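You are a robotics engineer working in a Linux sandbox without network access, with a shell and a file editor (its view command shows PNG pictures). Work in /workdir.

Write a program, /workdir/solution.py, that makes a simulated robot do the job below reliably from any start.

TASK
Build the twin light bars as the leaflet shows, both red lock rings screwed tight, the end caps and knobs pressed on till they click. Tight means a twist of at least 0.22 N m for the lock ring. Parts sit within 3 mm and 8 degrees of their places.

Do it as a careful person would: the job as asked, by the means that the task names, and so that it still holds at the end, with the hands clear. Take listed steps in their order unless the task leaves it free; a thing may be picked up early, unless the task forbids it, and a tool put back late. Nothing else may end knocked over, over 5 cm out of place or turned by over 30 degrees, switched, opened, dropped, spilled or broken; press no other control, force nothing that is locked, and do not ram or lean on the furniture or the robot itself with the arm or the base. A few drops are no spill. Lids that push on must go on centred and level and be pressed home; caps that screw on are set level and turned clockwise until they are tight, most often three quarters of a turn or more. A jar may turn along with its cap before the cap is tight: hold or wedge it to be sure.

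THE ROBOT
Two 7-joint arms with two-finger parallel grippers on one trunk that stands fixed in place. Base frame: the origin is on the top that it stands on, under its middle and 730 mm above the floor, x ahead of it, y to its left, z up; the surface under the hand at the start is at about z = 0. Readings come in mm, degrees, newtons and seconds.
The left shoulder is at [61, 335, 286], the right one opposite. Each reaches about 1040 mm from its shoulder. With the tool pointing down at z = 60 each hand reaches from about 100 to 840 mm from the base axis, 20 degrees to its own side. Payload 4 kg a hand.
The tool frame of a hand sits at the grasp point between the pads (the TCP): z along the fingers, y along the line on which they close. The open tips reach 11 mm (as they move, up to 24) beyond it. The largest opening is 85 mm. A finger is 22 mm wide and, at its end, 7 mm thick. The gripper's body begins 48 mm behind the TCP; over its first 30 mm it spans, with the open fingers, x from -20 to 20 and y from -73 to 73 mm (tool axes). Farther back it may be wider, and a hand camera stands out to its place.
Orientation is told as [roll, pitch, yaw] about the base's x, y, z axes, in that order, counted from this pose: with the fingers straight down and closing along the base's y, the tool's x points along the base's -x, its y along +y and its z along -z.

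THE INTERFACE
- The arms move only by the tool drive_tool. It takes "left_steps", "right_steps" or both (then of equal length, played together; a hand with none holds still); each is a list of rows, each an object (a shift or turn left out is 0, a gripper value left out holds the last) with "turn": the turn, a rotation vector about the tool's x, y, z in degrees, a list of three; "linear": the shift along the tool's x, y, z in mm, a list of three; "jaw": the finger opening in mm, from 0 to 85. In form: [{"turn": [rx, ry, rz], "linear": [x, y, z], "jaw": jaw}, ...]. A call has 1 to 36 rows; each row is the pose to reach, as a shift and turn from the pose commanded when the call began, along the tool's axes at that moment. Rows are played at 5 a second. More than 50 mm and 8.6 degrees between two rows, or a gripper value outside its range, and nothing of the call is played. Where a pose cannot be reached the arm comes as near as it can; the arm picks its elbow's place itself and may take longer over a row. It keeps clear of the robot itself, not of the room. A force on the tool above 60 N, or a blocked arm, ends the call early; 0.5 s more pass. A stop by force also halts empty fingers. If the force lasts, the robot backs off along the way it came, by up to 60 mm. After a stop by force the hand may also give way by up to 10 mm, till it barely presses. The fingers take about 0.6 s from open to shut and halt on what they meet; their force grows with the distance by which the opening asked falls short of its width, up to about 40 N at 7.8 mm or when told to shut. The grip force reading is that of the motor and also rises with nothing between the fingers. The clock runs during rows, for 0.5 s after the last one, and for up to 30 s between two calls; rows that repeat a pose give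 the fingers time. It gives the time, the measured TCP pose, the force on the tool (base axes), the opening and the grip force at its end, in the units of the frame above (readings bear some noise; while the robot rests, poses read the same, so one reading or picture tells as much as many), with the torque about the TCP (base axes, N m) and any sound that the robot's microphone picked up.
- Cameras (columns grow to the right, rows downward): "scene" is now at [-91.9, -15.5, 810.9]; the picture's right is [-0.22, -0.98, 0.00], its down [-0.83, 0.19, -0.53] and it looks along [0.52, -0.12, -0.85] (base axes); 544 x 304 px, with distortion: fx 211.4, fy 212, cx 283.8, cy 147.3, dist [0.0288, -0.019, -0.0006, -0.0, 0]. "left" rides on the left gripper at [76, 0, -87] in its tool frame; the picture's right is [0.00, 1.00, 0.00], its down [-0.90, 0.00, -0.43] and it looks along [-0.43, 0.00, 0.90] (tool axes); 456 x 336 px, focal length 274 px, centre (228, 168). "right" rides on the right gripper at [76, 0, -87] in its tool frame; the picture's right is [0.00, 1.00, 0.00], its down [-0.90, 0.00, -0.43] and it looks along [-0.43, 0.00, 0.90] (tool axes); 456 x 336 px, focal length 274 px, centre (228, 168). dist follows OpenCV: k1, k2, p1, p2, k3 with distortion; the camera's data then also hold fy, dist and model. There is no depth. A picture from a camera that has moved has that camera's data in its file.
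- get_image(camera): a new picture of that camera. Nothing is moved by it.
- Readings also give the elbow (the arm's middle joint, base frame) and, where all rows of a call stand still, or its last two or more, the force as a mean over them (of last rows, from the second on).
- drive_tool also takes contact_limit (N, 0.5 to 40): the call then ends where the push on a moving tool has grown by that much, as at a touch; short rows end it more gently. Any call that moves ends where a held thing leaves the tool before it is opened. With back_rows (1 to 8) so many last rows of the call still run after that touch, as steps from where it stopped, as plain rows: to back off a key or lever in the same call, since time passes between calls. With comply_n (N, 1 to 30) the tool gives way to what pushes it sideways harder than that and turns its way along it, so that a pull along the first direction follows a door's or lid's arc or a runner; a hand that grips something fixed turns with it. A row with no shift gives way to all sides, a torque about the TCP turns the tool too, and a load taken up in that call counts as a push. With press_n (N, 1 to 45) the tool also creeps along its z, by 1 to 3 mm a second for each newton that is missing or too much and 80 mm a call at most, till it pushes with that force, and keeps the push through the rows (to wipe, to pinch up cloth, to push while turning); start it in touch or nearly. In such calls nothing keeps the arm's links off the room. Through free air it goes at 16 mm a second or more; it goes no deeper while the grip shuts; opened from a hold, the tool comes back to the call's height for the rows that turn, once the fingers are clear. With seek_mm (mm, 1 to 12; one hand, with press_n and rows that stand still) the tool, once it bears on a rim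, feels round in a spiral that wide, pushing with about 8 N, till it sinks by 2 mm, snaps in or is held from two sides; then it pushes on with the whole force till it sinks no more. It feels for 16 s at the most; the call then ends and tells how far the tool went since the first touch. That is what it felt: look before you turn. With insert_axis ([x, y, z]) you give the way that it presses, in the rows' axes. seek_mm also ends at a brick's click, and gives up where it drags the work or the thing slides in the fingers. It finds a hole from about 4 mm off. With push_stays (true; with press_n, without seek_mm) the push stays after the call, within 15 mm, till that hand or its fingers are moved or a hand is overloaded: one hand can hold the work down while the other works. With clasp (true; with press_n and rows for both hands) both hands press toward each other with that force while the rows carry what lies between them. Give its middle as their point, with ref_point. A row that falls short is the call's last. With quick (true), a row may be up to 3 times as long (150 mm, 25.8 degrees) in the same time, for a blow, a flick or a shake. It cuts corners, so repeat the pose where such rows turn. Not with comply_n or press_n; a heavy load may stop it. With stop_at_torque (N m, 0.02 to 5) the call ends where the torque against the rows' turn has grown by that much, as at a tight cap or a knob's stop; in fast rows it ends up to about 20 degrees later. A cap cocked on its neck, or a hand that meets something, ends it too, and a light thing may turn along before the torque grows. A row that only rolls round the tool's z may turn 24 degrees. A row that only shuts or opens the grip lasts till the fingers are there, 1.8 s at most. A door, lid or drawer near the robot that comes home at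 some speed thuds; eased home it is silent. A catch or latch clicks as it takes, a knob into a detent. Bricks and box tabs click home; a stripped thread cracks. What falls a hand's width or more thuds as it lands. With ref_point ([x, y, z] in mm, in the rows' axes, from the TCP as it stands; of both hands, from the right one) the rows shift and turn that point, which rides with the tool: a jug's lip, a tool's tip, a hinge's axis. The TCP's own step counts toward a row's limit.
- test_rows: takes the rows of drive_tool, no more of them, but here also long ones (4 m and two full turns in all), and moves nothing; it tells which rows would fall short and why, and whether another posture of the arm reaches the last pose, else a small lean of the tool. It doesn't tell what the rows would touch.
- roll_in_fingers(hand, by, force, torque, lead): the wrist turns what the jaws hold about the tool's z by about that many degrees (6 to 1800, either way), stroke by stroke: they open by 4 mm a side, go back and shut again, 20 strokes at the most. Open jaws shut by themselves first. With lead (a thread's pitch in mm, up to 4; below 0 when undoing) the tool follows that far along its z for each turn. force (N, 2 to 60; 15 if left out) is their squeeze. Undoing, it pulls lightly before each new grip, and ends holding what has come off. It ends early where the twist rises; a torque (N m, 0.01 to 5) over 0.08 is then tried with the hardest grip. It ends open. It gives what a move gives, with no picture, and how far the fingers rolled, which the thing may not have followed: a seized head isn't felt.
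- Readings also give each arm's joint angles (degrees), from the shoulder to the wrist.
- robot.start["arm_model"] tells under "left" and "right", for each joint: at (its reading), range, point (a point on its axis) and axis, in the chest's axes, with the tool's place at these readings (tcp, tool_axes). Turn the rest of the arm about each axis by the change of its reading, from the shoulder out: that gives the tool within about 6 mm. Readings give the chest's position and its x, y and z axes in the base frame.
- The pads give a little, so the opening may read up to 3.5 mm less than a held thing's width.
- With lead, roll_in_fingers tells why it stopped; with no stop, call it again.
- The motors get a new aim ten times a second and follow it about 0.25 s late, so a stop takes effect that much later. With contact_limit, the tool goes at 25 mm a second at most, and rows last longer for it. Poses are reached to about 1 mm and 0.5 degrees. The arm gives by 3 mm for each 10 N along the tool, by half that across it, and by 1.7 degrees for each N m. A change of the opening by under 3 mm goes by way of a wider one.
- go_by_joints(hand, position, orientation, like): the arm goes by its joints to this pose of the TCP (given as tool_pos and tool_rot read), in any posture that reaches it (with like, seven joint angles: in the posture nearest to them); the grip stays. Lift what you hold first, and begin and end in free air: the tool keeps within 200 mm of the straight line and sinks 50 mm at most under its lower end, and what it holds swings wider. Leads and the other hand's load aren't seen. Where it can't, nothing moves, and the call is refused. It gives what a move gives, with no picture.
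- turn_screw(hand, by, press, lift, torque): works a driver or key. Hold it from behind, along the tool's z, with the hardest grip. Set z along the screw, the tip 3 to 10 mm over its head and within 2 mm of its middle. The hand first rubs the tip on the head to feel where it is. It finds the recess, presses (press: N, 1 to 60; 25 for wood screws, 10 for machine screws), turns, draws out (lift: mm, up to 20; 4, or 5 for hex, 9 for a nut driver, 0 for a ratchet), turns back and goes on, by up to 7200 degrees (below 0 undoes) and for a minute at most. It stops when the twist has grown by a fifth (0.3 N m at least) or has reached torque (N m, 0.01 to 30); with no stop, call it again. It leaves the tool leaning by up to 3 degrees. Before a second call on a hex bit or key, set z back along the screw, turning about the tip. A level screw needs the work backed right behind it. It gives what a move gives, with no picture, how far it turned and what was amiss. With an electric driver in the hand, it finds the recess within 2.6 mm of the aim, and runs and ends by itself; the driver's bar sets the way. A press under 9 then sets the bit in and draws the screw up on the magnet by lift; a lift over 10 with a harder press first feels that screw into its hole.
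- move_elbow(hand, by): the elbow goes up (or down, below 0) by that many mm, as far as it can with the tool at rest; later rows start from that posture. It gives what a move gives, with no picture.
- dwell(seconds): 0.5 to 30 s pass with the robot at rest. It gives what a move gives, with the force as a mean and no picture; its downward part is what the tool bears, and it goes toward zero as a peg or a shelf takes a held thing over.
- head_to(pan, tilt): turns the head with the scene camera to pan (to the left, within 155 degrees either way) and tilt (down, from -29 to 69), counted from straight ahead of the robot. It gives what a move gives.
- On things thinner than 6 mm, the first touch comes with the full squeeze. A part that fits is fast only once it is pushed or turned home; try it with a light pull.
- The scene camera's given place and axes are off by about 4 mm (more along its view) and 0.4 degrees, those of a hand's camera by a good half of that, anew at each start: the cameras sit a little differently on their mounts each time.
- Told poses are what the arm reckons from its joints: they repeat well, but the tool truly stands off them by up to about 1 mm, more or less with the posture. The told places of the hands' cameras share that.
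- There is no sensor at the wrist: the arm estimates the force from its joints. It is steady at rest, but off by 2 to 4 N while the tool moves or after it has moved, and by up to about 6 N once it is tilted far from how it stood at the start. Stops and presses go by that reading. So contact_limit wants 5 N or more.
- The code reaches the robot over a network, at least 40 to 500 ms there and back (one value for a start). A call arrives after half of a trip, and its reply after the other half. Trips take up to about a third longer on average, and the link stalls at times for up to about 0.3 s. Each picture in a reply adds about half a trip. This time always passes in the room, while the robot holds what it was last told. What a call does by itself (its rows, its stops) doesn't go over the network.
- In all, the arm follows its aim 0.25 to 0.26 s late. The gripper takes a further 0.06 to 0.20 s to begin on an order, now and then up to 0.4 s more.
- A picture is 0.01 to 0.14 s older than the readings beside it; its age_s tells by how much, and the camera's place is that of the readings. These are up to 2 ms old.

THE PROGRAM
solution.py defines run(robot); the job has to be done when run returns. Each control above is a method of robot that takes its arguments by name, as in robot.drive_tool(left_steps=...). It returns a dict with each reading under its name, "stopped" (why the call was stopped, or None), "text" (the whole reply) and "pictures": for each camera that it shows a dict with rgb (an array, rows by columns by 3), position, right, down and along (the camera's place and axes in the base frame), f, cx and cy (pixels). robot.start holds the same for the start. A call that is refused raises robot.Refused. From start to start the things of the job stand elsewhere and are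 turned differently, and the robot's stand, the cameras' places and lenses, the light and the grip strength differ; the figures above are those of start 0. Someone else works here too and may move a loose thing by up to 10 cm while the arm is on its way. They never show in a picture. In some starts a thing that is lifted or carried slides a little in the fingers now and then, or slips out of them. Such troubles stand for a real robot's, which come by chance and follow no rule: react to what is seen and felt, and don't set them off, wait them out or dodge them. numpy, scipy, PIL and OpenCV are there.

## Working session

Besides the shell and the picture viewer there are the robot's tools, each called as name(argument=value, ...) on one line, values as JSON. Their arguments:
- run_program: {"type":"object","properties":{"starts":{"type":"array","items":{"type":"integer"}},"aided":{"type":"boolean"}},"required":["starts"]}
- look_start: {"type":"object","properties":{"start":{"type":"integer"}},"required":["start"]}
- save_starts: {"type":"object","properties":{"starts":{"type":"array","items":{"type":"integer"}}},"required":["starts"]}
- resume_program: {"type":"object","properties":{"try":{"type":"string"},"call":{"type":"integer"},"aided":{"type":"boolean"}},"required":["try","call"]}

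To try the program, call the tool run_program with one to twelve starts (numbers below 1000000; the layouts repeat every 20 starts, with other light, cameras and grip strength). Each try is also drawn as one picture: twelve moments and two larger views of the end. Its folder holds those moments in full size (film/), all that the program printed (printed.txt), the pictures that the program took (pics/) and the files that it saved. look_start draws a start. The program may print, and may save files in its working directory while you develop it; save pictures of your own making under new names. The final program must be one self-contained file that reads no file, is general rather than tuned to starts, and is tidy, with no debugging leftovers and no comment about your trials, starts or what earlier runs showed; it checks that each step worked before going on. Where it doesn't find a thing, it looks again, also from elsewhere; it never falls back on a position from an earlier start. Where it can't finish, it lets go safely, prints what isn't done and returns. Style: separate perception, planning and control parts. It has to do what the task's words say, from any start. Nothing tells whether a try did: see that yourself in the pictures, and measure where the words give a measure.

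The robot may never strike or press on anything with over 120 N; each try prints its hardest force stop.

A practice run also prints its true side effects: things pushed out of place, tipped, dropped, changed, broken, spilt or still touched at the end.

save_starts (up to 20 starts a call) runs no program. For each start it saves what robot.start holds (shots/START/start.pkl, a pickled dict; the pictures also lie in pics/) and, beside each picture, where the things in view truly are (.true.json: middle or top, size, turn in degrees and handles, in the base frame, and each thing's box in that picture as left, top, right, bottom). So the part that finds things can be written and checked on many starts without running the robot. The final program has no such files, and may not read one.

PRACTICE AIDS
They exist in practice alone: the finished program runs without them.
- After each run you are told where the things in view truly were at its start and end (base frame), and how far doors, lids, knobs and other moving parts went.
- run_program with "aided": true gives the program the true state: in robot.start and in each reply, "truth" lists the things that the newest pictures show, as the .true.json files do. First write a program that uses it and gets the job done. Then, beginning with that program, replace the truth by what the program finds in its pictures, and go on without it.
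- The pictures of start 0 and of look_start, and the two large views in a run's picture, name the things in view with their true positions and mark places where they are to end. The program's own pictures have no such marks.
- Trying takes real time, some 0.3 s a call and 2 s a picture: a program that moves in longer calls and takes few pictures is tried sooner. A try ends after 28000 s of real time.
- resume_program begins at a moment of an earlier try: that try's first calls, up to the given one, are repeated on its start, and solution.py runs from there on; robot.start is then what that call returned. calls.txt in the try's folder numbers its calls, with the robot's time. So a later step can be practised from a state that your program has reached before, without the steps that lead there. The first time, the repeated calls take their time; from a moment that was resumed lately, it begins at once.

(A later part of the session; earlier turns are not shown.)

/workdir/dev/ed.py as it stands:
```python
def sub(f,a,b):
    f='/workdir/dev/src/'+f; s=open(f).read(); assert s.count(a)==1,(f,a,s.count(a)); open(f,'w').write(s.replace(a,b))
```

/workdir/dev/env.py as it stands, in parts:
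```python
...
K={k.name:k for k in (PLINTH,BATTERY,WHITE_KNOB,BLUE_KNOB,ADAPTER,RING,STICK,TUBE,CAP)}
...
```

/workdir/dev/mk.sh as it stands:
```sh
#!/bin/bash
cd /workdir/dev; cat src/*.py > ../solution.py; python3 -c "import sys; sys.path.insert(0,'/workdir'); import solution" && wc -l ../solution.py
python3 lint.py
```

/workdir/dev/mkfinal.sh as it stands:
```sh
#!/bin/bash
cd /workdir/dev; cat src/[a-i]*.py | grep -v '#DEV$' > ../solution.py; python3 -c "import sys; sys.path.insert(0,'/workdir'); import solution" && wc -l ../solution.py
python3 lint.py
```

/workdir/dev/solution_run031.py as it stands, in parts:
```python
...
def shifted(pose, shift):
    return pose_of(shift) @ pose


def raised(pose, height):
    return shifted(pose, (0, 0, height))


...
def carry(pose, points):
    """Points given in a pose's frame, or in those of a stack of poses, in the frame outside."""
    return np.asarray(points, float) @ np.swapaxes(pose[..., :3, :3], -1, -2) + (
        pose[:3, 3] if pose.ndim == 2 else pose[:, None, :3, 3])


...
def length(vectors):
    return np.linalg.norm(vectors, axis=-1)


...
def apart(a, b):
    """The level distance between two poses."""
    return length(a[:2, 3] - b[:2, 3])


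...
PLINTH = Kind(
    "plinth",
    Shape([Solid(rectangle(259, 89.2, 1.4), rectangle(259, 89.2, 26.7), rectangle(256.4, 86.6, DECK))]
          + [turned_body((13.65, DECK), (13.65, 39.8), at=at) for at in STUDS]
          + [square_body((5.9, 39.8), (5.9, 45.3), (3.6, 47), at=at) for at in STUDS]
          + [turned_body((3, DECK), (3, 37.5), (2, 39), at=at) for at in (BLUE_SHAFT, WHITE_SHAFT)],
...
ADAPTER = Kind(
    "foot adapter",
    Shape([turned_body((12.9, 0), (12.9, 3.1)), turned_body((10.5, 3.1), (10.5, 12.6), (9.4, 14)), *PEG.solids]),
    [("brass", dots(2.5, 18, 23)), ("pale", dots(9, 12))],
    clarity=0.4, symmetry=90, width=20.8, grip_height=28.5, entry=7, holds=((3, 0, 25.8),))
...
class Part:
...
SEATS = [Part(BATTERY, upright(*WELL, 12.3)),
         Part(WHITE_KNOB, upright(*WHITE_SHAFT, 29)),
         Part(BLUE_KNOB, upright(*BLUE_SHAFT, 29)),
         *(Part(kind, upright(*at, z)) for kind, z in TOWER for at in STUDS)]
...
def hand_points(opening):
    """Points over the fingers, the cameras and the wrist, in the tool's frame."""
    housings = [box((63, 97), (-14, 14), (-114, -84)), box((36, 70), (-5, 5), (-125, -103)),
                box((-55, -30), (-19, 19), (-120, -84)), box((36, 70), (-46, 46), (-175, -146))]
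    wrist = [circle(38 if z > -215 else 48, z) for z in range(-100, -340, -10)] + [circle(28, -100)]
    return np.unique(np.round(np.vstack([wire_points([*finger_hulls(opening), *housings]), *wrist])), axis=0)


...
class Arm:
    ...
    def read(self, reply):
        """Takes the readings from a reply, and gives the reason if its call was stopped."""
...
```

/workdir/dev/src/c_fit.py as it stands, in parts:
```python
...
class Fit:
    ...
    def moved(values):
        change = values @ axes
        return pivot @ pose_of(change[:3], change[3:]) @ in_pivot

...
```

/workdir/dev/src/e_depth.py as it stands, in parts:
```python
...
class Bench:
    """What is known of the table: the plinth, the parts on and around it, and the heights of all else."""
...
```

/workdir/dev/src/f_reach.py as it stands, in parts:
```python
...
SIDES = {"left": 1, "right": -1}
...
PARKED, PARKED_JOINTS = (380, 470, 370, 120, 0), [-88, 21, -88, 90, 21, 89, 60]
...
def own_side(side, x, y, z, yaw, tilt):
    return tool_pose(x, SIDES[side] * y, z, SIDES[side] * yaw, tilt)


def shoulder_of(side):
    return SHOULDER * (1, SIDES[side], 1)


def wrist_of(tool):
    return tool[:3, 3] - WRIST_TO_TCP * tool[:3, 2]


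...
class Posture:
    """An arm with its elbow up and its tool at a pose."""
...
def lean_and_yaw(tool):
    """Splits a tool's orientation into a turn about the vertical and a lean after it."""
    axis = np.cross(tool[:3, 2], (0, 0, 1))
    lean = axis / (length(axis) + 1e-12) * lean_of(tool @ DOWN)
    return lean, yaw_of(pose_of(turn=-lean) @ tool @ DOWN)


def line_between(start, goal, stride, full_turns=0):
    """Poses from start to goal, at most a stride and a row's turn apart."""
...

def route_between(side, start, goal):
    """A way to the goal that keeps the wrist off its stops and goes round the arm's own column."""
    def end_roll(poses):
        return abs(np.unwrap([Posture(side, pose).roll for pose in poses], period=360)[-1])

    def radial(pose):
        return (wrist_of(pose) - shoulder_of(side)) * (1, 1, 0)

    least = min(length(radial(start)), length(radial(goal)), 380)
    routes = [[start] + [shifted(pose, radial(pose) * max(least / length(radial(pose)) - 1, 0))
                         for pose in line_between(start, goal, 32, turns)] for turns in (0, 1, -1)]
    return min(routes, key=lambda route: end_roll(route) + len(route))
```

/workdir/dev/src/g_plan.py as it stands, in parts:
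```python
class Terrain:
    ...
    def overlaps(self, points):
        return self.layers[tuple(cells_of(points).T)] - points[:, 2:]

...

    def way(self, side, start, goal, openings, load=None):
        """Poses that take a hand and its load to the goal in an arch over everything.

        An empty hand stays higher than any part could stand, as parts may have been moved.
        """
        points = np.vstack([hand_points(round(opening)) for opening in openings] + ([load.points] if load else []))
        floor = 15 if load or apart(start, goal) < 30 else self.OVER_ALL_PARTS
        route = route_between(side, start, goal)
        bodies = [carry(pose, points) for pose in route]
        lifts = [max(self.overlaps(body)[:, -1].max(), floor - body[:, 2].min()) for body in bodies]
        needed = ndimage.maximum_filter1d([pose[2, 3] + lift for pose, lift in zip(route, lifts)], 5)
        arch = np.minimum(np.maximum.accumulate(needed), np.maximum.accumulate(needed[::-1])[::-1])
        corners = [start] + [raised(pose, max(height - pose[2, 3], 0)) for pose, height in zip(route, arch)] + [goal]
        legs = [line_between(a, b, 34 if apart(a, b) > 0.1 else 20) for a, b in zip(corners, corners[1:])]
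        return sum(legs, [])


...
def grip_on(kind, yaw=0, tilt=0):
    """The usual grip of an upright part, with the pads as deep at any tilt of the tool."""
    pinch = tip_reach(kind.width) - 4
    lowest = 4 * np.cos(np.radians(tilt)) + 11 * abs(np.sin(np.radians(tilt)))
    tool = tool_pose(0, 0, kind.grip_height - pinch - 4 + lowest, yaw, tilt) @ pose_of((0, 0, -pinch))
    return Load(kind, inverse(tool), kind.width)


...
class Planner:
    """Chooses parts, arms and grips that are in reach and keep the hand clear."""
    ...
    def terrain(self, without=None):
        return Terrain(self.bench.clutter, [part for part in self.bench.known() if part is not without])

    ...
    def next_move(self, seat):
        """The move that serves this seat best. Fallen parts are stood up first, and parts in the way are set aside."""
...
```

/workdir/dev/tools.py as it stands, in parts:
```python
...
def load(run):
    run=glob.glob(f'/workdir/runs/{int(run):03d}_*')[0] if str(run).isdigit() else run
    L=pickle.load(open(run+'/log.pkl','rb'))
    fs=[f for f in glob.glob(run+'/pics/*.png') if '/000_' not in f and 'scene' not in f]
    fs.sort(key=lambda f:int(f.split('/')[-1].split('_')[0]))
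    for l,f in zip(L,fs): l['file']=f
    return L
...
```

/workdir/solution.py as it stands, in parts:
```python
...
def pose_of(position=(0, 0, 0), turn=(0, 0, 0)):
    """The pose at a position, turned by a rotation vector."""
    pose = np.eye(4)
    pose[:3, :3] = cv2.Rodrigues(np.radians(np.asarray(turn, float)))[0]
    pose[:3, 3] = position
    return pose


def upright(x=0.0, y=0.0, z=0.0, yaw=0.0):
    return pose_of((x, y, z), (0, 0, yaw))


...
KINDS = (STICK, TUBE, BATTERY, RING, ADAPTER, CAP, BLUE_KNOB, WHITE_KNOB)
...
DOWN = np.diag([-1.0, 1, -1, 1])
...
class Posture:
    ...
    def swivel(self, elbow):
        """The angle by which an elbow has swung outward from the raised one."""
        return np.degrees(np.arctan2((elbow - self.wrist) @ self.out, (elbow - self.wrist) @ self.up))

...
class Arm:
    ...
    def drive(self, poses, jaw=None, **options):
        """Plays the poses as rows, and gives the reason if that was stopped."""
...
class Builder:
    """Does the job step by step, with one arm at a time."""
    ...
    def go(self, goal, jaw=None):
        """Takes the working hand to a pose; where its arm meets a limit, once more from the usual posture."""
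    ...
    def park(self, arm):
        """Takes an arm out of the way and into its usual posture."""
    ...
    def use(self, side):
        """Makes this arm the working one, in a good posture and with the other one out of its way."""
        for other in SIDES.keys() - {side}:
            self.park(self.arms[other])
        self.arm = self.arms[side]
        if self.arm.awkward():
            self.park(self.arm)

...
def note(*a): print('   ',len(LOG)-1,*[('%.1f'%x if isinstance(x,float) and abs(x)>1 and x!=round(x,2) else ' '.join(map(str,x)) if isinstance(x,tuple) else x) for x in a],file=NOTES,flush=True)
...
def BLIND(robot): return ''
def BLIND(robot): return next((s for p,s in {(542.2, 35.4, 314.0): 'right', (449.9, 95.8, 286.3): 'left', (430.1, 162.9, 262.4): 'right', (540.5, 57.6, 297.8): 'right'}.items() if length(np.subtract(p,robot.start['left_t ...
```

```bash
cd /workdir/dev; cat > t24.py <<'P'
exec(open('/workdir/dev/env.py').read())
old=route_between
def new(side, start, goal):
    def end_roll(poses):
        return abs(np.unwrap([Posture(side, pose).roll for pose in poses], period=360)[-1])

    def radial(pose):
        return (wrist_of(pose) - shoulder_of(side)) * (1, 1, 0)

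    def swung_wide(pose):
        least = min(380, *(length(radial(end)) + length(radial(pose) - radial(end)) for end in (start, goal)))
        return shifted(pose, radial(pose) * max(least / length(radial(pose)) - 1, 0))

    routes = [[start, *map(swung_wide, line_between(start, goal, 32, turns))] for turns in (0, 1, -1)]
    return min(routes, key=lambda route: end_roll(route) + len(route))
M=[]
for f in sorted(glob.glob('benches/*.pkl'),key=lambda f:int(f[-7:-4])%20)[int(sys.argv[1])::2]:
    pl,loose,cl,wa=pickle.load(open(f,'rb'))
    b=Bench(); b.plinth=Part(PLINTH,pl); b.loose=[Part(K[n],p) for n,p in loose]; b.clutter=cl; b.work_area=wa
    P=Planner(b); out=[]; at={s:own_side(s,*PARKED) for s in SIDES}
    for seat in SEATS:
        for _ in range(4):
            m=P.next_move(seat)
            if m.side is None: break
            T=P.terrain(without=m.part); r=[]
            for fn in (old,new):
                route_between=fn
                w1=P.terrain().way(m.side,at[m.side],raised(m.grasp,50),[m.opening]); w2=T.way(m.side,m.grasp,raised(m.release,m.part.kind.entry+20),[m.load.width],m.load)
                r.append([round(min(Posture(m.side,p).lead for p in w)) for w in (w1,w2)]+[len(w1)+len(w2)])
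            if min(r[0][:2])<45: out.append(f'{m.part.kind.name.split()[1]}{r[0]}{r[1]}'); M.append((int(f[-7:-4])%20,m.side,at[m.side],m.grasp,m.release))
            at={s:own_side(s,*PARKED) for s in SIDES}; at[m.side]=raised(m.release,50)
            if m.seat: break
            m.part.pose=m.release@m.load.pose
        if m.side: b.loose.remove(m.part)
        b.fitted.append(seat)
    print(int(f[-7:-4])%20,' '.join(out),flush=True)
P
(timeout 560 python t24.py 0 > /tmp/p0.txt 2>&1 &  timeout 560 python t24.py 1 > /tmp/p1.txt 2>&1; wait); cat /tmp/p0.txt /tmp/p1.txt
```

```text
0 pack[36, 216, 48][36, 216, 51] knob[36, 183, 38][36, 183, 42] knob[36, 210, 43][36, 210, 46] adapter[36, 240, 41][36, 240, 42] stick[36, 253, 39][36, 253, 44] stick[39, 12, 40][40, 55, 43] tube[36, 110, 53][36, 110, 54] tube[36, 223, 56][36, 223, 59] cap[36, 149, 55][36, 149, 59] cap[18, 38, 40][60, 75, 42]
2 pack[36, 215, 52][36, 215, 55] knob[36, 220, 49][36, 220, 52] stick[36, 119, 23][36, 119, 24] stick[24, 36, 27][36, 67, 33] stick[34, 45, 27][36, 69, 29] tube[36, 48, 53][36, 48, 55] cap[36, 47, 40][36, 79, 43]
4 pack[36, 210, 42][36, 210, 45] knob[36, 225, 54][36, 225, 58] knob[36, 207, 31][36, 207, 33] adapter[36, 247, 50][36, 247, 51] ring[26, 186, 30][36, 187, 35] stick[25, 115, 22][36, 126, 27] tube[36, 223, 42][36, 223, 46] stick[36, 190, 57][36, 190, 60] tube[36, 133, 56][36, 133, 59] tube[36, 91, 56][36, 91, 59] cap[36, 126, 42][36, 126, 43]
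6 pack[36, 149, 81][36, 149, 82] knob[36, 169, 33][36, 169, 35] knob[36, 193, 50][36, 193, 55] adapter[36, 128, 36][36, 135, 35] ring[36, 262, 51][36, 262, 54] tube[36, 116, 49][36, 116, 51] tube[36, 207, 40][36, 207, 47] stick[36, 131, 47][36, 131, 50] stick[126, 9, 39][126, 9, 41] tube[36, 17, 33][36, 17, 33] tube[34, 43, 33][36, 71, 34] cap[28, -1, 42][78, -1, 46]
8 pack[5, 167, 38][36, 166, 47] knob[36, 204, 48][36, 204, 50] knob[36, 210, 43][36, 210, 45] adapter[36, 184, 41][36, 184, 43] ring[36, 179, 31][36, 179, 32] ring[36, 171, 29][36, 171, 30] stick[36, 223, 47][36, 223, 50] tube[36, 77, 33][36, 77, 34] stick[36, 170, 53][36, 170, 57] tube[22, 18, 38][36, 47, 44] cap[36, 73, 61][36, 73, 63]
10 pack[36, 209, 49][36, 209, 52] knob[36, 235, 51][36, 235, 54] knob[26, 154, 44][36, 147, 51] adapter[36, 274, 42][36, 274, 46] stick[36, 104, 24][36, 104, 26] stick[36, 151, 33][36, 151, 34] tube[36, 60, 28][36, 60, 28] tube[36, 97, 43][36, 97, 45] stick[30, 37, 24][36, 52, 29] stick[36, 94, 47][36, 94, 49] tube[36, 32, 36][36, 32, 37] tube[18, 43, 32][36, 69, 38]
12 pack[36, 212, 54][36, 212, 56] knob[28, 175, 31][36, 182, 34] knob[36, 246, 50][36, 246, 53] adapter[36, 181, 29][36, 181, 32] ring[29, 113, 32][36, 188, 35] stick[36, 114, 39][36, 114, 42] stick[36, 133, 28][36, 133, 29] tube[36, 192, 47][36, 192, 51] stick[36, 210, 33][36, 210, 37] stick[36, 168, 50][36, 168, 51] tube[183, 44, 36][183, 44, 36] tube[36, 80, 63][36, 80, 67] cap[36, 54, 42][36, 54, 43] cap[36, 77, 36][36, 77, 38]
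14 pack[36, 202, 51][36, 202, 54] knob[36, 304, 61][36, 304, 65] knob[19, 187, 40][36, 189, 47] ring[36, 294, 49][36, 294, 52] tube[36, 94, 32][36, 96, 34] stick[36, 83, 59][36, 83, 61] tube[36, 140, 55][36, 140, 58] cap[36, 227, 61][36, 227, 63]
16 pack[36, 196, 27][36, 196, 28] knob[36, 262, 51][36, 262, 54] adapter[36, 199, 39][36, 199, 42] stick[36, 174, 31][36, 174, 38] stick[36, 77, 25][36, 77, 23] tube[61, 29, 33][86, 30, 44] stick[36, 147, 48][36, 147, 52] stick[21, 7, 55][36, 90, 55] tube[8, 19, 36][21, 53, 42] cap[103, 11, 44][103, 11, 43]
18 pack[36, 173, 69][36, 188, 72] knob[36, 221, 54][36, 221, 58] adapter[36, 171, 45][36, 171, 49] adapter[36, 163, 28][36, 112, 35] stick[17, 95, 37][36, 101, 45] stick[36, 89, 30][36, 89, 37] tube[36, 188, 48][36, 188, 50] stick[36, 156, 48][36, 156, 50] stick[34, 73, 36][36, 82, 38] tube[111, 29, 52][111, 29, 53] tube[36, 69, 57][36, 69, 59]
1 pack[-6, 141, 45][36, 108, 54] ring[36, 166, 29][36, 166, 31] stick[20, 90, 25][36, 81, 30] stick[36, 113, 31][36, 113, 32] tube[36, 45, 31][36, 45, 33] stick[21, 40, 33][36, 88, 39] stick[36, 163, 56][36, 163, 56] tube[36, 180, 56][36, 180, 59] tube[198, 43, 37][198, 43, 37] cap[36, 27, 61][36, 27, 65] cap[-6, 0, 44][22, 90, 46]
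3 pack[36, 146, 55][36, 146, 56] ring[36, 316, 49][36, 316, 52] stick[36, 169, 31][36, 169, 32] tube[36, 148, 32][36, 148, 38] stick[36, 26, 28][36, 26, 30] tube[19, 124, 31][19, 124, 31] tube[36, 220, 55][36, 220, 60] cap[36, 16, 35][36, 16, 33]
5 pack[36, 157, 56][36, 157, 59] knob[36, 214, 46][36, 214, 49] adapter[36, 264, 45][36, 264, 50] adapter[36, 274, 46][36, 274, 51] ring[31, 141, 30][36, 141, 34] stick[36, 127, 26][36, 127, 27] stick[36, 114, 27][36, 114, 28] tube[36, 86, 29][36, 86, 30] tube[34, 65, 30][36, 72, 33] tube[36, 146, 55][36, 146, 58]
7 pack[-10, 167, 36][36, 159, 49] knob[36, 189, 30][36, 200, 33] adapter[36, 257, 50][36, 257, 53] adapter[36, 255, 52][36, 255, 57] ring[36, 249, 51][36, 249, 54] ring[36, 280, 50][36, 280, 53] stick[36, 104, 24][36, 104, 25] tube[36, 109, 33][36, 109, 34] tube[36, 61, 30][36, 61, 32] stick[36, 102, 28][36, 102, 29] stick[36, 52, 28][36, 52, 28] tube[36, 85, 34][36, 85, 35] cap[31, 50, 45][36, 71, 49] cap[175, 43, 43][175, 43, 43]
9 pack[36, 179, 44][36, 184, 48] knob[28, 171, 30][36, 156, 37] knob[36, 235, 45][36, 235, 48] adapter[36, 236, 47][36, 236, 49] ring[36, 270, 44][36, 270, 49] ring[36, 227, 52][36, 227, 55] stick[36, 118, 29][36, 118, 34] stick[36, 139, 30][36, 139, 36] tube[36, 126, 34][36, 126, 35] cap[36, 114, 37][36, 114, 38]
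11 pack[36, 153, 31][36, 153, 33] adapter[36, 264, 44][36, 264, 47] ring[36, 153, 33][36, 153, 34] stick[29, 127, 24][36, 136, 28] tube[36, 167, 49][36, 167, 52] stick[36, 231, 50][36, 231, 53] stick[36, 161, 47][36, 161, 52] tube[-13, -6, 36][-6, 22, 43] tube[36, 85, 65][36, 85, 68] cap[36, 155, 51][36, 155, 55]
13 pack[11, 182, 33][36, 183, 41] knob[36, 228, 51][36, 228, 54] adapter[36, 221, 47][36, 221, 52] ring[36, 189, 33][36, 189, 36] stick[21, 76, 26][36, 94, 32] stick[36, 162, 27][36, 162, 27] tube[36, 106, 46][36, 106, 46] tube[36, 106, 33][36, 106, 42] stick[36, 251, 42][36, 251, 46] tube[26, 56, 32][36, 69, 35]
15 pack[19, 145, 31][36, 100, 40] knob[31, 173, 31][36, 203, 34] ring[36, 169, 37][36, 169, 38] stick[36, 51, 47][36, 51, 52] stick[36, 140, 57][36, 140, 60] tube[36, 31, 57][36, 31, 59] tube[44, 78, 42][44, 78, 43] cap[98, 42, 36][98, 42, 36] cap[37, 134, 37][37, 134, 37]
17 pack[36, 248, 45][36, 248, 48] knob[35, 172, 28][36, 171, 35] knob[36, 230, 50][36, 230, 52] adapter[30, 146, 27][36, 164, 33] ring[36, 195, 33][36, 195, 34] stick[36, 90, 27][36, 90, 28] tube[162, 44, 26][162, 44, 26] stick[151, 35, 32][151, 35, 34] tube[29, 143, 37][29, 143, 39] tube[36, 86, 58][36, 86, 61] cap[36, 26, 34][36, 26, 35]
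19 pack[36, 154, 59][36, 154, 62] knob[28, 179, 30][36, 185, 33] adapter[36, 268, 44][36, 268, 47] ring[36, 182, 55][36, 182, 58] ring[36, 167, 50][36, 169, 53] tube[36, 93, 28][36, 93, 29] tube[20, 61, 31][36, 68, 39] tube[25, 69, 31][36, 69, 36] tube[36, 79, 32][36, 80, 35] cap[36, 77, 44][36, 77, 47] cap[29, 79, 33][36, 81, 37]
```

```bash
cd /workdir/dev; ./mk.sh; cat > exp1.py <<'P'

def run(robot):
    B=Builder(robot); b=B.bench; P=B.planner
    K={k.name:k for k in KINDS}
    pl,loose,cl,wa=pickle.load(open('/workdir/dev/benches/031_start416.pkl','rb'))
    b.plinth=Part(PLINTH,pl); b.loose=[Part(K[n],p) for n,p in loose]; b.clutter=cl; b.work_area=wa
    global route_between
    old=route_between
    def new(side, start, goal):
        def end_roll(poses):
            return abs(np.unwrap([Posture(side, pose).roll for pose in poses], period=360)[-1])
        def radial(pose):
            return (wrist_of(pose) - shoulder_of(side)) * (1, 1, 0)
        def swung_wide(pose):
            least = min(380, *(length(radial(end)) + length(radial(pose) - radial(end)) for end in (start, goal)))
            return shifted(pose, radial(pose) * max(least / length(radial(pose)) - 1, 0))
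        routes = [[start, *map(swung_wide, line_between(start, goal, 32, turns))] for turns in (0, 1, -1)]
        return min(routes, key=lambda route: end_roll(route) + len(route))
    def tl(p,lean,yaw): return pose_of(p,lean)@upright(yaw=yaw)@DOWN
    g=tl((119.7,-406.9,160),(38.5,-10.9,0),74); r=tl((349,-210,160),(-34.6,-20.1,0),-60)
    B.use('right'); a=B.arm
    for fn in (new,old):
        route_between=new
        B.park(a); B.go(g,30); route_between=fn
        w=fn('right',a.aim,r)[1:]
        print(fn.__name__,len(w),a.joints)
        try:
            for i in range(0,len(w),3):
                a.drive(sum([line_between(p,q,34) for p,q in zip([a.aim]+w[i:i+3],w[i:i+3])],[])); q=Posture('right',a.pose)
                print(i,np.round(a.pose[:3,3]),np.round(a.joints),'sw',round(q.swivel(a.elbow)),'span',round(q.span),'lead',round(q.lead),'bend',round(q.bend),'roll',round(q.roll),'twist',round(q.twist))
        except Setback as e: print(e,a.joints)
P
cat exp1.py >> ../solution.py
```

```text
1965 ../solution.py
unused: ['time']
long: [1950, 1958, 1960]
```

run_program(starts=[1036], aided=true)

```text
start 1036: the program ran to its end; ended at 89 s after 36 calls; force stops 0; side effects: none; picture: runs/041_start1036/film.png
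truly, at the start (base frame, mm): light bar plinth middle [345.0, -110.0, 24.0], turned -90.0 degrees; foot adapter middle [253.0, -16.0, 13.0], turned -114.0 degrees; light stick middle [228.0, -228.0, 54.0], turned 69.0 degrees; diffuser tube middle [147.0, 68.0, 39.0], turned 168.0 degrees; light stick middle [391.0, 87.0, 54.0], turned -164.0 degrees; diffuser tube middle [234.0, 99.0, 39.0], turned 167.0 degrees; light stick middle [179.0, -411.0, 54.0], turned -76.0 degrees; diffuser tube middle [301.0, -329.0, 39.0], turned -69.0 degrees; light stick middle [443.0, -267.0, 54.0], turned -125.0 degrees; diffuser tube middle [358.0, -410.0, 39.0], turned 166.0 degrees; battery pack middle [434.0, -114.0, 15.0], turned 106.0 degrees; lock ring middle [151.0, 186.0, 8.0], turned -50.0 degrees; end cap middle [308.0, 66.0, 10.0], turned -99.0 degrees; blue knob middle [183.0, -215.0, 8.0], turned -96.0 degrees; lock ring middle [451.0, -383.0, 8.0], turned -29.0 degrees; end cap middle [537.0, -332.0, 10.0], turned 40.0 degrees
truly, at the end (base frame, mm): light bar plinth middle [345.0, -110.0, 24.0], turned -90.0 degrees; foot adapter middle [253.0, -16.0, 13.0], turned -114.0 degrees; light stick middle [228.0, -228.0, 54.0], turned 69.0 degrees; diffuser tube middle [147.0, 68.0, 39.0], turned 168.0 degrees; light stick middle [391.0, 87.0, 54.0], turned -164.0 degrees; diffuser tube middle [234.0, 99.0, 39.0], turned 167.0 degrees; light stick middle [179.0, -411.0, 54.0], turned -76.0 degrees; diffuser tube middle [301.0, -329.0, 39.0], turned -69.0 degrees; light stick middle [443.0, -267.0, 54.0], turned -125.0 degrees; diffuser tube middle [358.0, -410.0, 39.0], turned 166.0 degrees; battery pack middle [434.0, -114.0, 15.0], turned 106.0 degrees; lock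 ring middle [151.0, 186.0, 8.0], turned -50.0 degrees; end cap middle [308.0, 66.0, 10.0], turned -99.0 degrees; blue knob middle [183.0, -215.0, 8.0], turned -96.0 degrees; lock ring middle [451.0, -383.0, 8.0], turned -29.0 degrees; end cap middle [537.0, -332.0, 10.0], turned 40.0 degrees
0 twist -25
12 [ 465. -475.  159.] [-65.  31. -49. 112.  15.  38.  -3.] sw 26 span 416 lead 156 bend 39 roll 34 twist -24
15 [ 522. -300.  159.] [-26.  27. -39. 112.  29.  34. -25.] sw 19 span 416 lead 155 bend 30 roll 5 twist -5
18 [ 486. -178.  159.] [  1.  26. -34. 112.  40.  40. -38.] sw 16 span 416 lead 156 bend 34 roll -18 twist 18
21 [ 442. -134.  159.] [ 13.  27. -36. 112.  47.  50. -38.] sw 18 span 414 lead 160 bend 41 roll -20 twist 28
24 [ 410. -129.  159.] [ 19.  29. -39. 113.  50.  58. -28.] sw 20 span 411 lead 164 bend 47 roll -11 twist 32
27 [ 390. -138.  159.] [ 22.  31. -41. 114.  52.  66. -16.] sw 22 span 407 lead 172 bend 52 roll 1 twist 35
30 [ 377. -156.  159.] [ 24.  34. -44. 114.  54.  73.  -2.] sw 25 span 403 lead 184 bend 57 roll 15 twist 38
33 [ 358. -190.  159.] [ 24.  35. -46. 119.  55.  78.  11.] sw 26 span 380 lead 187 bend 60 roll 28 twist 40
36 [ 349. -209.  159.] [ 24.  35. -46. 122.  55.  78.  15.] sw 26 span 364 lead 184 bend 60 roll 32 twist 42
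route_between 37 [-113.9   22.5  -31.3  135.5   -4.7   61.9  -21.6]
0 [ 142. -433.  161.] [-115.   20.  -38.  134.   -7.   59.   -6.] sw 14 span 298 lead 115 bend 62 roll 8 twist -15
3 [ 171. -457.  160.] [-117.   20.  -46.  133.   -7.   55.    6.] sw 17 span 305 lead 98 bend 59 roll 24 twist -19
6 [ 215. -476.  160.] [-114.   19.  -53.  132.   -8.   49.   16.] sw 18 span 310 lead 84 bend 54 roll 37 twist -23
9 [ 282. -476.  160.] [-104.   20.  -59.  130.   -4.   40.   18.] sw 21 span 315 lead 78 bend 46 roll 45 twist -28
12 [ 369. -420.  160.] [-77.  18. -57. 130.   3.  30.   7.] sw 18 span 318 lead 72 bend 34 roll 38 twist -27
15 [ 410. -305.  160.] [-35.  14. -43. 130.  20.  25. -19.] sw 12 span 319 lead 68 bend 24 roll 6 twist -5
18 [ 387. -229.  160.] [ -7.  13. -38. 130.  37.  32. -38.] sw 10 span 318 lead 70 bend 27 roll -22 twist 22
21 [ 356. -208.  159.] [  3.  15. -43. 131.  46.  42. -39.] sw 13 span 314 lead 75 bend 34 roll -25 twist 33
24 [ 335. -212.  160.] [  9.  17. -46. 131.  49.  50. -31.] sw 15 span 312 lead 84 bend 41 roll -17 twist 37
27 [ 321. -228.  159.] [ 12.  20. -48. 132.  51.  58. -20.] sw 17 span 307 lead 97 bend 46 roll -5 twist 39
30 [ 324. -232.  159.] [ 16.  26. -50. 130.  53.  67.  -8.] sw 23 span 318 lead 127 bend 52 roll 9 twist 41
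33 [ 342. -216.  159.] [ 20.  34. -50. 124.  55.  77.   8.] sw 27 span 353 lead 169 bend 58 roll 27 twist 41
36 [ 348. -211.  160.] [ 21.  36. -50. 121.  56.  80.  14.] sw 29 span 365 lead 183 bend 60 roll 33 twist 41
```

```bash
cd /workdir/dev; cat > t25.py <<'P'
exec(open('/workdir/dev/env.py').read())
def tl(p,lean,yaw): return pose_of(p,lean)@upright(yaw=yaw)@DOWN
pl,loose,cl,wa=pickle.load(open('benches/031_start416.pkl','rb'))
b=Bench(); b.plinth=Part(PLINTH,pl); b.loose=[Part(K[n],p) for n,p in loose if n!='foot adapter']; b.clutter=cl; b.work_area=wa
g=tl((119.7,-406.9,30),(38.5,-10.9,0),74); r=tl((349,-210,96.7),(-34.6,-20.1,0),-60)
w=Planner(b).terrain().way('right',g,r,[21],grip_on(ADAPTER,0,-40))
for p in w[::2]:
    q=Posture('right',p); print(np.round(p[:3,3]),round(lean_and_yaw(p)[1]),'span',round(q.span),'lead',round(q.lead),'bend',round(q.bend),'roll',round(q.roll),'twist',round(q.twist))
P
python t25.py; grep -B12 -m1 " short \[" ../runs/040_start1036/notes.txt | cut -c1-250
```

```text
[ 120. -407.   48.] 74 span 268 lead 281 bend 38 roll 1 twist -18
[ 120. -407.   85.] 74 span 271 lead 236 bend 46 roll -3 twist -15
[ 120. -407.  122.] 74 span 278 lead 188 bend 54 roll -5 twist -13
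[ 129. -419.  156.] 69 span 293 lead 132 bend 62 roll -13 twist -14
[ 153. -443.  156.] 59 span 299 lead 113 bend 60 roll -26 twist -17
[ 186. -465.  156.] 48 span 305 lead 98 bend 56 roll -39 twist -21
[ 233. -479.  143.] 38 span 304 lead 102 bend 48 roll -54 twist -27
[ 285. -473.  143.] 30 span 306 lead 94 bend 42 roll -70 twist -30
[ 326. -455.  143.] 25 span 306 lead 91 bend 37 roll -84 twist -32
[ 366. -419.  143.] 20 span 307 lead 88 bend 30 roll -103 twist -31
[ 396. -369.  143.] 15 span 307 lead 86 bend 24 roll -128 twist -25
[ 408. -314.  143.] 10 span 308 lead 85 bend 20 roll -161 twist -10
[ 404. -267.  143.] 4 span 309 lead 86 bend 20 roll 164 twist 9
[ 383. -223.  143.] -3 span 309 lead 88 bend 25 roll 125 twist 27
[ 368. -211.   99.] -8 span 289 lead 143 bend 20 roll 91 twist 49
[ 344. -207.   99.] -19 span 287 lead 150 bend 27 roll 70 twist 51
[ 328. -218.   99.] -29 span 284 lead 162 bend 33 roll 54 twist 52
[ 317. -236.   98.] -39 span 280 lead 178 bend 37 roll 39 twist 53
[ 331. -225.   93.] -50 span 312 lead 214 bend 44 roll 30 twist 50
[ 349. -210.   97.] -60 span 351 lead 243 bend 51 roll 22 twist 47
    108 grip [ 0.6 -0.2  0.2] 20.9 [ 40.5  38.9 -24.9 120.1  34.1  28.2 -56.6]
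    109 held [-1.  0.] 0.67
    109 plinth [ 0.6 -0.1] -89.92 0.83
    110 held [-0.1 -0. ] 0.59
    110 over [-0.2  0.2]
    110 push 0.6 []
    111 seated foot adapter [ 0.3 -0.3 -0.5] 0.77 0.71
    111 STEP foot adapter 368.2
    111 plan foot adapter to seat right 30.8 20.8 [ 121.2 -406.2   30. ] [39.5 -6.6  0. ] 81 [ 339.5 -193.6   70. ] [-34.6 -20.    0. ] -60 ends at lean 0
    112 locate foot adapter [ 123.6 -392.4    0. ] [0.4 1.3] 7 0.69 0.69
    113 locate foot adapter [ 123.6 -392.6    0. ] [-0.  -0.2] 0 0.48 0.67
    113 grip [-0.2  0.1 -0.2] 20.9 [-92.3  46.   -3.3 140.7 -16.5  33.1  -0.7]
    113 short [ 349.2 -210.1   96.7] [-34.5 -20.3   0. ] -59.48004179542187 [ 328.1 -229.1   92.1] [  82.3  119.5  149.5  135.2  -63.6  117.5 -175.3] ['right hand out of reach, approached as far as the arm can: row 5 (row 5: joint 6, 7 at its end (1 
```

```bash
cd /workdir; for r in runs/025* runs/040* runs/039_start{1003,1018,1019,411,1006}; do grep -h -B1 "would fall short" $r/notes.txt | grep -v "^--" | sed 's/hand would fall short: row [0-9, ]*//; s/(1 is at the shoulder)//; s/ends at lean 0//' | cut -c1-150; done | head -90
```

```text
    110 plan light stick to seat right 1.9 15.2 [416.3 -77.8  95. ] [ 0. -0.  0.] -172 [318.5  48.6 149. ] [ 0. -0.  0.] -90 
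    110 test right (row 18: joint 6, 7 at its end ; short by 8.0 mm and 84.0 degrees; another posture of the arm reaches the last pose)
    114 plan foot adapter to seat left 2.4 20.8 [ 103.  -186.    28.5] [ 0. -0.  0.] 137 [305.8 -75.5  68.5] [ 0. -0.  0.] 165 
    114 test left (row 18: joint 7 at its end ; short by 10.0 mm and 75.0 degrees; another posture of the arm reaches the last pose)
    114 plan foot adapter to seat left 2.4 20.8 [ 103.  -186.    28.5] [ 0. -0.  0.] 167 [305.8 -75.5  68.5] [ 0. -0.  0.] 105 
    114 test left (row 14: the arm would meet the robot's body; short by 2.0 mm and 301.0 degrees; another posture of the arm reaches the last pose)
    108 plan light stick to seat left 2.2 15.2 [360.  243.1  95. ] [ 0. -0.  0.] -109 [300.2  63.9 149. ] [ 0. -0.  0.] 106 
    108 test left (row 10: joint 6, 7 at its end ; short by 6.0 mm and 56.0 degrees; another posture of the arm reaches the last 
    108 plan light stick to seat left 2.3 15.2 [360.  243.1  95. ] [ 0. -0.  0.] 71 [300.2  63.9 149. ] [ 0. -0.  0.] -164 
    108 test left (row 18: joint 6, 7 at its end ; short by 4.0 mm and 56.0 degrees; another posture of the arm reaches the last pose)
    172 plan light stick aside left 19.2 15.2 [244.4 -14.8  29.7] [32.  14.2 -0. ] 112 [282.5 -17.4  62. ] [ 52. -30.   0.] -120 
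    172 test left (row 22: joint 6, 7 at its end ; short by 1.0 mm and 26.0 degrees; another posture of the arm reaches the last pose)
    89 plan light stick to seat left 1.9 15.2 [446.7 -46.5  95. ] [ 0. -0.  0.] 146 [349.   59.8 149. ] [ 0. -0.  0.] 177 
    89 test left (row 14: joint 6, 7 at its end ; short by 4.0 mm and 124.0 degrees; another posture of the arm reaches the last
    175 plan light stick aside left 46.1 15.2 [ 392.9 -416.5   66.2] [-16.4 -41.9   0. ] 159 [ 208.8 -147.5   66.2] [ -0. -45.   0.] 180 
    175 test left (row 13: the arm would meet the other arm; short by 11.0 mm and 1.0 degrees; another posture of the arm reaches the last pose)
    91 plan battery pack aside left 39.2 36 [  42.5 -209.4   29. ] [-14.9  -1.7   0. ] -84 [340.8 178.1  29. ] [ 7.5 13.  -0. ] 150 
    91 test left (row 14: the arm would meet the robot's body; short by 3.0 mm and 1.0 degrees; another posture of the arm reaches the last pose)
    91 plan battery pack aside left 64.3 56 [  28.7 -214.7   23.2] [  6.8 -59.6   0. ] -174 [ 228.  -240.5   31.3] [-36.4  21.    0. ] 60 ends at lean
    91 test left (row 10: the arm would meet the robot's body; short by 10.0 mm and 2.0 degrees; another posture of the arm reache
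    112 plan foot adapter to seat right 111.0 20.8 [ 119.7 -409.2   30. ] [ 38.4 -11.4   0. ] 73 [ 340.8 -194.3   70. ] [-34.4 -20.3   0. ] -59 
    112 test right (row 9: the arm would meet the robot's body; short by 14.0 mm and 2.0 degrees; another posture of the arm reaches the last pose)
    112 plan foot adapter to seat right 141.1 20.8 [ 119.7 -409.2   30. ] [ 38.4 -11.4   0. ] 73 [ 353.7 -216.2   70. ] [34.4 20.3 -0. ] 121 
    112 test right (row 9: the arm would meet the robot's body; short by 14.0 mm and 2.0 degrees; another posture of the arm reaches the last pose)
    112 plan foot adapter to seat right 171.1 20.8 [ 119.7 -409.2   30. ] [ 38.4 -11.4   0. ] 73 [ 358.2 -198.8   70. ] [-20.3  34.4   0. ] -149 
    112 test right (row 9: the arm would meet the robot's body; short by 14.0 mm and 2.0 degrees; another posture of the arm reaches the last pose)
    164 plan light stick to seat right 1.8 15.2 [392.2  87.4  95. ] [ 0. -0.  0.] -84 [345.3 -14.4 149. ] [ 0. -0.  0.] -90 
    164 test right (row 13: joint 6, 7 at its end ; short by 8.0 mm and 111.0 degrees; another posture of the arm reaches the
    69 plan foot adapter to seat right 55.1 20.8 [ 117.8 -405.9   30. ] [ 38.5 -10.8   0. ] 74 [ 338.  -193.7   70. ] [-34.7 -20.    0. ] -60 
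    69 test right (row 19: joint 4 at its end ; short by 22.0 mm and 150.0 degrees; another posture of the arm reaches the last pose)
    86 plan light stick to seat right 1.9 15.2 [ 435.7 -144.4   95. ] [ 0. -0.  0.] -174 [349.   -2.6 149. ] [ 0. -0.  0.] -91 
    86 test right (row 18: joint 6, 7 at its end ; short by 8.0 mm and 75.0 degrees; another posture of the arm reaches the last pose)
    108 plan blue knob to seat right 1.8 19.6 [219.6 154.2  27. ] [ 0. -0.  0.] -100 [270.   17.7  56. ] [ 0. -0.  0.] 170 
    108 test right (row 20: joint 7 at its end ; short by 4.0 mm and 57.0 degrees; another posture of the arm reaches the last pose)
    135 plan light stick to seat right 1.7 15.2 [199.8  34.1  95. ] [ 0. -0.  0.] -172 [294.   85.3 149. ] [ 0. -0.  0.] -90 
    135 test right (row 17: joint 6, 7 at its end ; short by 6.0 mm and 94.0 degrees; another posture of the arm reaches the last pose)
    191 plan light stick to seat left 7.8 15.2 [ 415.  -266.    96.5] [ -0.3 -10.    0. ] 179 [359.7 -86.5 150.5] [-10.    0.1   0. ] 90 
    191 test left (row 6: joint 4 at its end ; short by 11.0 mm and 0.0 degrees; another posture of the arm reaches the last pose)
    191 plan light stick to seat left 8.0 15.2 [ 415.  -266.    96.5] [ -0.3 -10.    0. ] -1 [363.1 -90.  150.5] [ 0.1 10.  -0. ] 180 
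    191 test left (row 10: joint 4 at its end ; short by 11.0 mm and 2.0 degrees; another posture of the arm reaches the last pose)
    206 plan light stick to seat left 15.4 15.2 [ 418.6 -262.7   96.5] [-10.    0.3   0. ] 89 [361.3 103.1 246.5] [-10.    0.1   0. ] 90 
    206 test left (row 7: joint 4 at its end ; short by 10.0 mm and 2.0 degrees; another posture of the arm reaches the last pose)
    129 plan lock ring to seat right 3.2 37.6 [465.8 185.2  25. ] [ 0. -0.  0.] 10 [344.1 -34.6  56.2] [ 0. -0.  0.] -130 
    129 test right (row 10: joint 7 at its end ; short by 3.0 mm and 72.0 degrees; another posture of the arm reaches
    91 plan battery pack aside right 91.4 56 [  57.7 -211.1   30.8] [-4.8 44.7  0. ] -174 [ 319.7 -255.    30.8] [39.  22.5 -0. ] 120 
    91 test right (row 8: the arm would meet the robot's body; short by 21.0 mm and 4.0 degrees; another posture of the arm reaches the last pose)
    91 plan battery pack aside left 119.6 36 [  42.9 -208.9   29. ] [-14.9  -1.6   0. ] -84 [ 309.2 -244.4   29. ] [  7.5 -13.    0. ] 30 
    91 test left (row 17: the arm would meet the robot's body; short by 12.0 mm and 2.0 degrees; another posture of the arm reaches the last pose)
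    91 plan battery pack aside right 121.4 56 [  57.7 -211.1   30.8] [-4.8 44.7  0. ] -174 [ 325.  -249.7   30.8] [22.5 39.  -0. ] 150 
    91 test right (row 8: the arm would meet the robot's body; short by 21.0 mm and 4.0 degrees; another posture of the arm reaches the last pose)
    91 plan battery pack aside left 144.2 56 [  29.2 -214.2   23.2] [  6.5 -59.7   0. ] -174 [ 303.  -237.    31.3] [-21.  -36.4   0. ] 150 ends at le
    91 test left (row 13: the arm would meet the robot's body; short by 15.0 mm and 1.0 degrees; another posture of the arm re
    91 plan battery pack aside left 149.6 36 [  42.9 -208.9   29. ] [-14.9  -1.6   0. ] -84 [ 308.7 -242.5   29. ] [  0. -15.   0.] 0 
    91 test left (row 17: the arm would meet the robot's body; short by 12.0 mm and 2.0 degrees; another posture of the arm reaches the last pose)
    91 plan battery pack aside right 151.8 56 [  57.7 -211.1   30.8] [-4.8 44.7  0. ] -174 [ 312.5 -257.    30.8] [45. -0.  0.] 90 
    91 test right (row 8: the arm would meet the robot's body; short by 21.0 mm and 4.0 degrees; another posture of the arm reaches the last pos
    162 plan light stick to seat right 1.8 15.2 [243.6 176.4  95. ] [ 0. -0.  0.] -70 [243.5  57.5 149. ] [ 0. -0.  0.] -78 
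    162 test right (row 14: the arm would meet the robot's body; short by 9.0 mm and 120.0 degrees; another posture of the arm reaches the last pose)
```

```bash
cd /workdir/dev; cp -r src src_v4a; python - <<'P'
from ed import sub
sub('f_reach.py','''def route_between(side, start, goal):
    """A way to the goal that keeps the wrist off its stops and goes round the arm's own column."""
    def end_roll(poses):
        return abs(np.unwrap([Posture(side, pose).roll for pose in poses], period=360)[-1])

    def radial(pose):
        return (wrist_of(pose) - shoulder_of(side)) * (1, 1, 0)

    least = min(length(radial(start)), length(radial(goal)), 380)
    routes = [[start] + [shifted(pose, radial(pose) * max(least / length(radial(pose)) - 1, 0))
                         for pose in line_between(start, goal, 32, turns)] for turns in (0, 1, -1)]
    return min(routes, key=lambda route: end_roll(route) + len(route))
''','''def route_between(side, start, goal, full_turns):
    """Poses from start to goal that go round the arm's own column."""
    def radial(pose):
        return (wrist_of(pose) - shoulder_of(side)) * (1, 1, 0)

    least = min(length(radial(start)), length(radial(goal)), 380)
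    return [start] + [shifted(pose, radial(pose) * max(least / length(radial(pose)) - 1, 0))
                      for pose in line_between(start, goal, 32, full_turns)]


def roll_after(side, poses):
    """How far the wrist is wound up once the tool has gone through these poses."""
    return abs(np.unwrap([Posture(side, pose).roll for pose in poses], period=360)[-1])
''')
sub('g_plan.py','''    def way(self, side, start, goal, openings, load=None):
        """Poses that take a hand and its load to the goal in an arch over everything.

        An empty hand stays higher than any part could stand, as parts may have been moved.
        """
        points = np.vstack([hand_points(round(opening)) for opening in openings] + ([load.points] if load else []))
        floor = 15 if load or apart(start, goal) < 30 else self.OVER_ALL_PARTS
        route = route_between(side, start, goal)
        bodies = [carry(pose, points) for pose in route]
        lifts = [max(self.overlaps(body)[:, -1].max(), floor - body[:, 2].min()) for body in bodies]
        needed = ndimage.maximum_filter1d([pose[2, 3] + lift for pose, lift in zip(route, lifts)], 5)
        arch = np.minimum(np.maximum.accumulate(needed), np.maximum.accumulate(needed[::-1])[::-1])
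        corners = [start] + [raised(pose, max(height - pose[2, 3], 0)) for pose, height in zip(route, arch)] + [goal]
        legs = [line_between(a, b, 34 if apart(a, b) > 0.1 else 20) for a, b in zip(corners, corners[1:])]
        return sum(legs, [])
''','''    def arch(self, route, points, floor):
        """A route lifted between its ends, so that points that ride with the tool pass over everything."""
        bodies = [carry(pose, points) for pose in route]
        lifts = [max(self.overlaps(body)[:, -1].max(), floor - body[:, 2].min()) for body in bodies]
        needed = ndimage.maximum_filter1d([pose[2, 3] + lift for pose, lift in zip(route, lifts)], 5)
        heights = np.minimum(np.maximum.accumulate(needed), np.maximum.accumulate(needed[::-1])[::-1])
        corners = [route[0], *(raised(pose, max(z - pose[2, 3], 0)) for pose, z in zip(route, heights)), route[-1]]
        legs = [line_between(a, b, 34 if apart(a, b) > 0.1 else 20) for a, b in zip(corners, corners[1:])]
        return sum(legs, [])

    def way(self, side, start, goal, openings, load=None):
        """Poses that take a hand and its load to the goal in an arch, and keep the wrist off its stops.

        An empty hand stays higher than any part could stand, as parts may have been moved.
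        """
        points = np.vstack([hand_points(round(opening)) for opening in openings] + ([load.points] if load else []))
        floor = 15 if load or apart(start, goal) < 30 else self.OVER_ALL_PARTS
        ways = [self.arch(route_between(side, start, goal, turns), points, floor) for turns in (0, 1, -1)]
        return min(ways, key=lambda way: roll_after(side, [start] + way) + len(way))
''')
P
python t25.py | awk 'NR%2'; cat > t26.py <<'P'
exec(open('/workdir/dev/env.py').read())
O={}
for f in sorted(glob.glob('/workdir/dev/src_v4a/[a-g]*.py')): exec(open(f).read(),O)
for f in sorted(glob.glob('benches/*.pkl'),key=lambda f:int(f[-7:-4])%20)[int(sys.argv[1])::2]:
    pl,loose,cl,wa=pickle.load(open(f,'rb'))
    b=Bench(); b.plinth=Part(PLINTH,pl); b.loose=[Part(K[n],p) for n,p in loose]; b.clutter=cl; b.work_area=wa
    P=Planner(b); out=[]; at={s:own_side(s,*PARKED) for s in SIDES}; ts=[]
    for seat in SEATS:
        for _ in range(4):
            m=P.next_move(seat)
            if m.side is None: break
            T=P.terrain(without=m.part); r=[]
            for k,args in enumerate([(at[m.side],raised(m.grasp,50),[m.opening]),(m.grasp,raised(m.release,m.part.kind.entry+20),[m.load.width],m.load),(raised(m.release,50),own_side(m.side,*PARKED),[m.opening])]):
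                t=time.process_time(); w=T.way(m.side,*args); ts.append(time.process_time()-t); wo=O['Terrain'].way(T,m.side,*args)
                if len(w)!=len(wo) or np.abs(np.array(w)-wo).max()>1e-3: out.append(f"{m.part.kind.name.split()[1]}{k}: {len(wo)}/{roll_after(m.side,[args[0]]+wo):.0f}->{len(w)}/{roll_after(m.side,[args[0]]+w):.0f}")
            at={s:own_side(s,*PARKED) for s in SIDES}; at[m.side]=raised(m.release,50)
            if m.seat: break
            m.part.pose=m.release@m.load.pose
        if m.side: b.loose.remove(m.part)
        b.fitted.append(seat)
    print(int(f[-7:-4])%20,round(max(ts),2),' '.join(out),flush=True)
P
(timeout 560 python t26.py 0 > /tmp/p0.txt 2>&1 &  timeout 560 python t26.py 1 > /tmp/p1.txt 2>&1; wait); cat /tmp/p0.txt /tmp/p1.txt
```

```text
[ 120. -407.   47.] 74 span 268 lead 282 bend 38 roll 1 twist -18
[ 120. -407.  116.] 74 span 277 lead 195 bend 53 roll -5 twist -14
[ 142. -432.  155.] 92 span 296 lead 122 bend 61 roll 9 twist -16
[ 184. -464.  155.] 117 span 304 lead 100 bend 56 roll 30 twist -21
[ 256. -479.  149.] 141 span 308 lead 92 bend 47 roll 45 twist -28
[ 340. -447.  149.] 160 span 311 lead 85 bend 36 roll 45 twist -31
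[ 392. -384.  149.] 172 span 312 lead 82 bend 27 roll 34 twist -26
[ 410. -305.  149.] -176 span 313 lead 81 bend 21 roll 8 twist -6
[ 376. -216.  129.] -152 span 302 lead 105 bend 23 roll -33 twist 34
[ 341. -208.  100.] -127 span 287 lead 150 bend 28 roll -39 twist 51
[ 322. -227.  100.] -103 span 282 lead 169 bend 36 roll -22 twist 52
[ 330. -226.   93.] -78 span 309 lead 213 bend 43 roll 1 twist 51
[ 349. -210.   97.] -60 span 351 lead 243 bend 51 roll 22 twist 47
0 0.04 
2 0.04 
4 0.05 
6 0.04 
8 0.04 
10 0.04 
12 0.04 
14 0.05 
16 0.05 
18 0.05 
1 0.04 
3 0.04 
5 0.04 
7 0.04 
9 0.05 
11 0.04 
13 0.04 
15 0.05 
17 0.04 
19 0.04 
```

```bash
cd /workdir/dev; ./mkfinal.sh; grep -c "DEV\|BLIND\|note(" ../solution.py; cp ../solution.py solution_v4.py; cp -r src src_v4
```

```text
1908 ../solution.py
unused: []
long: []
0
```

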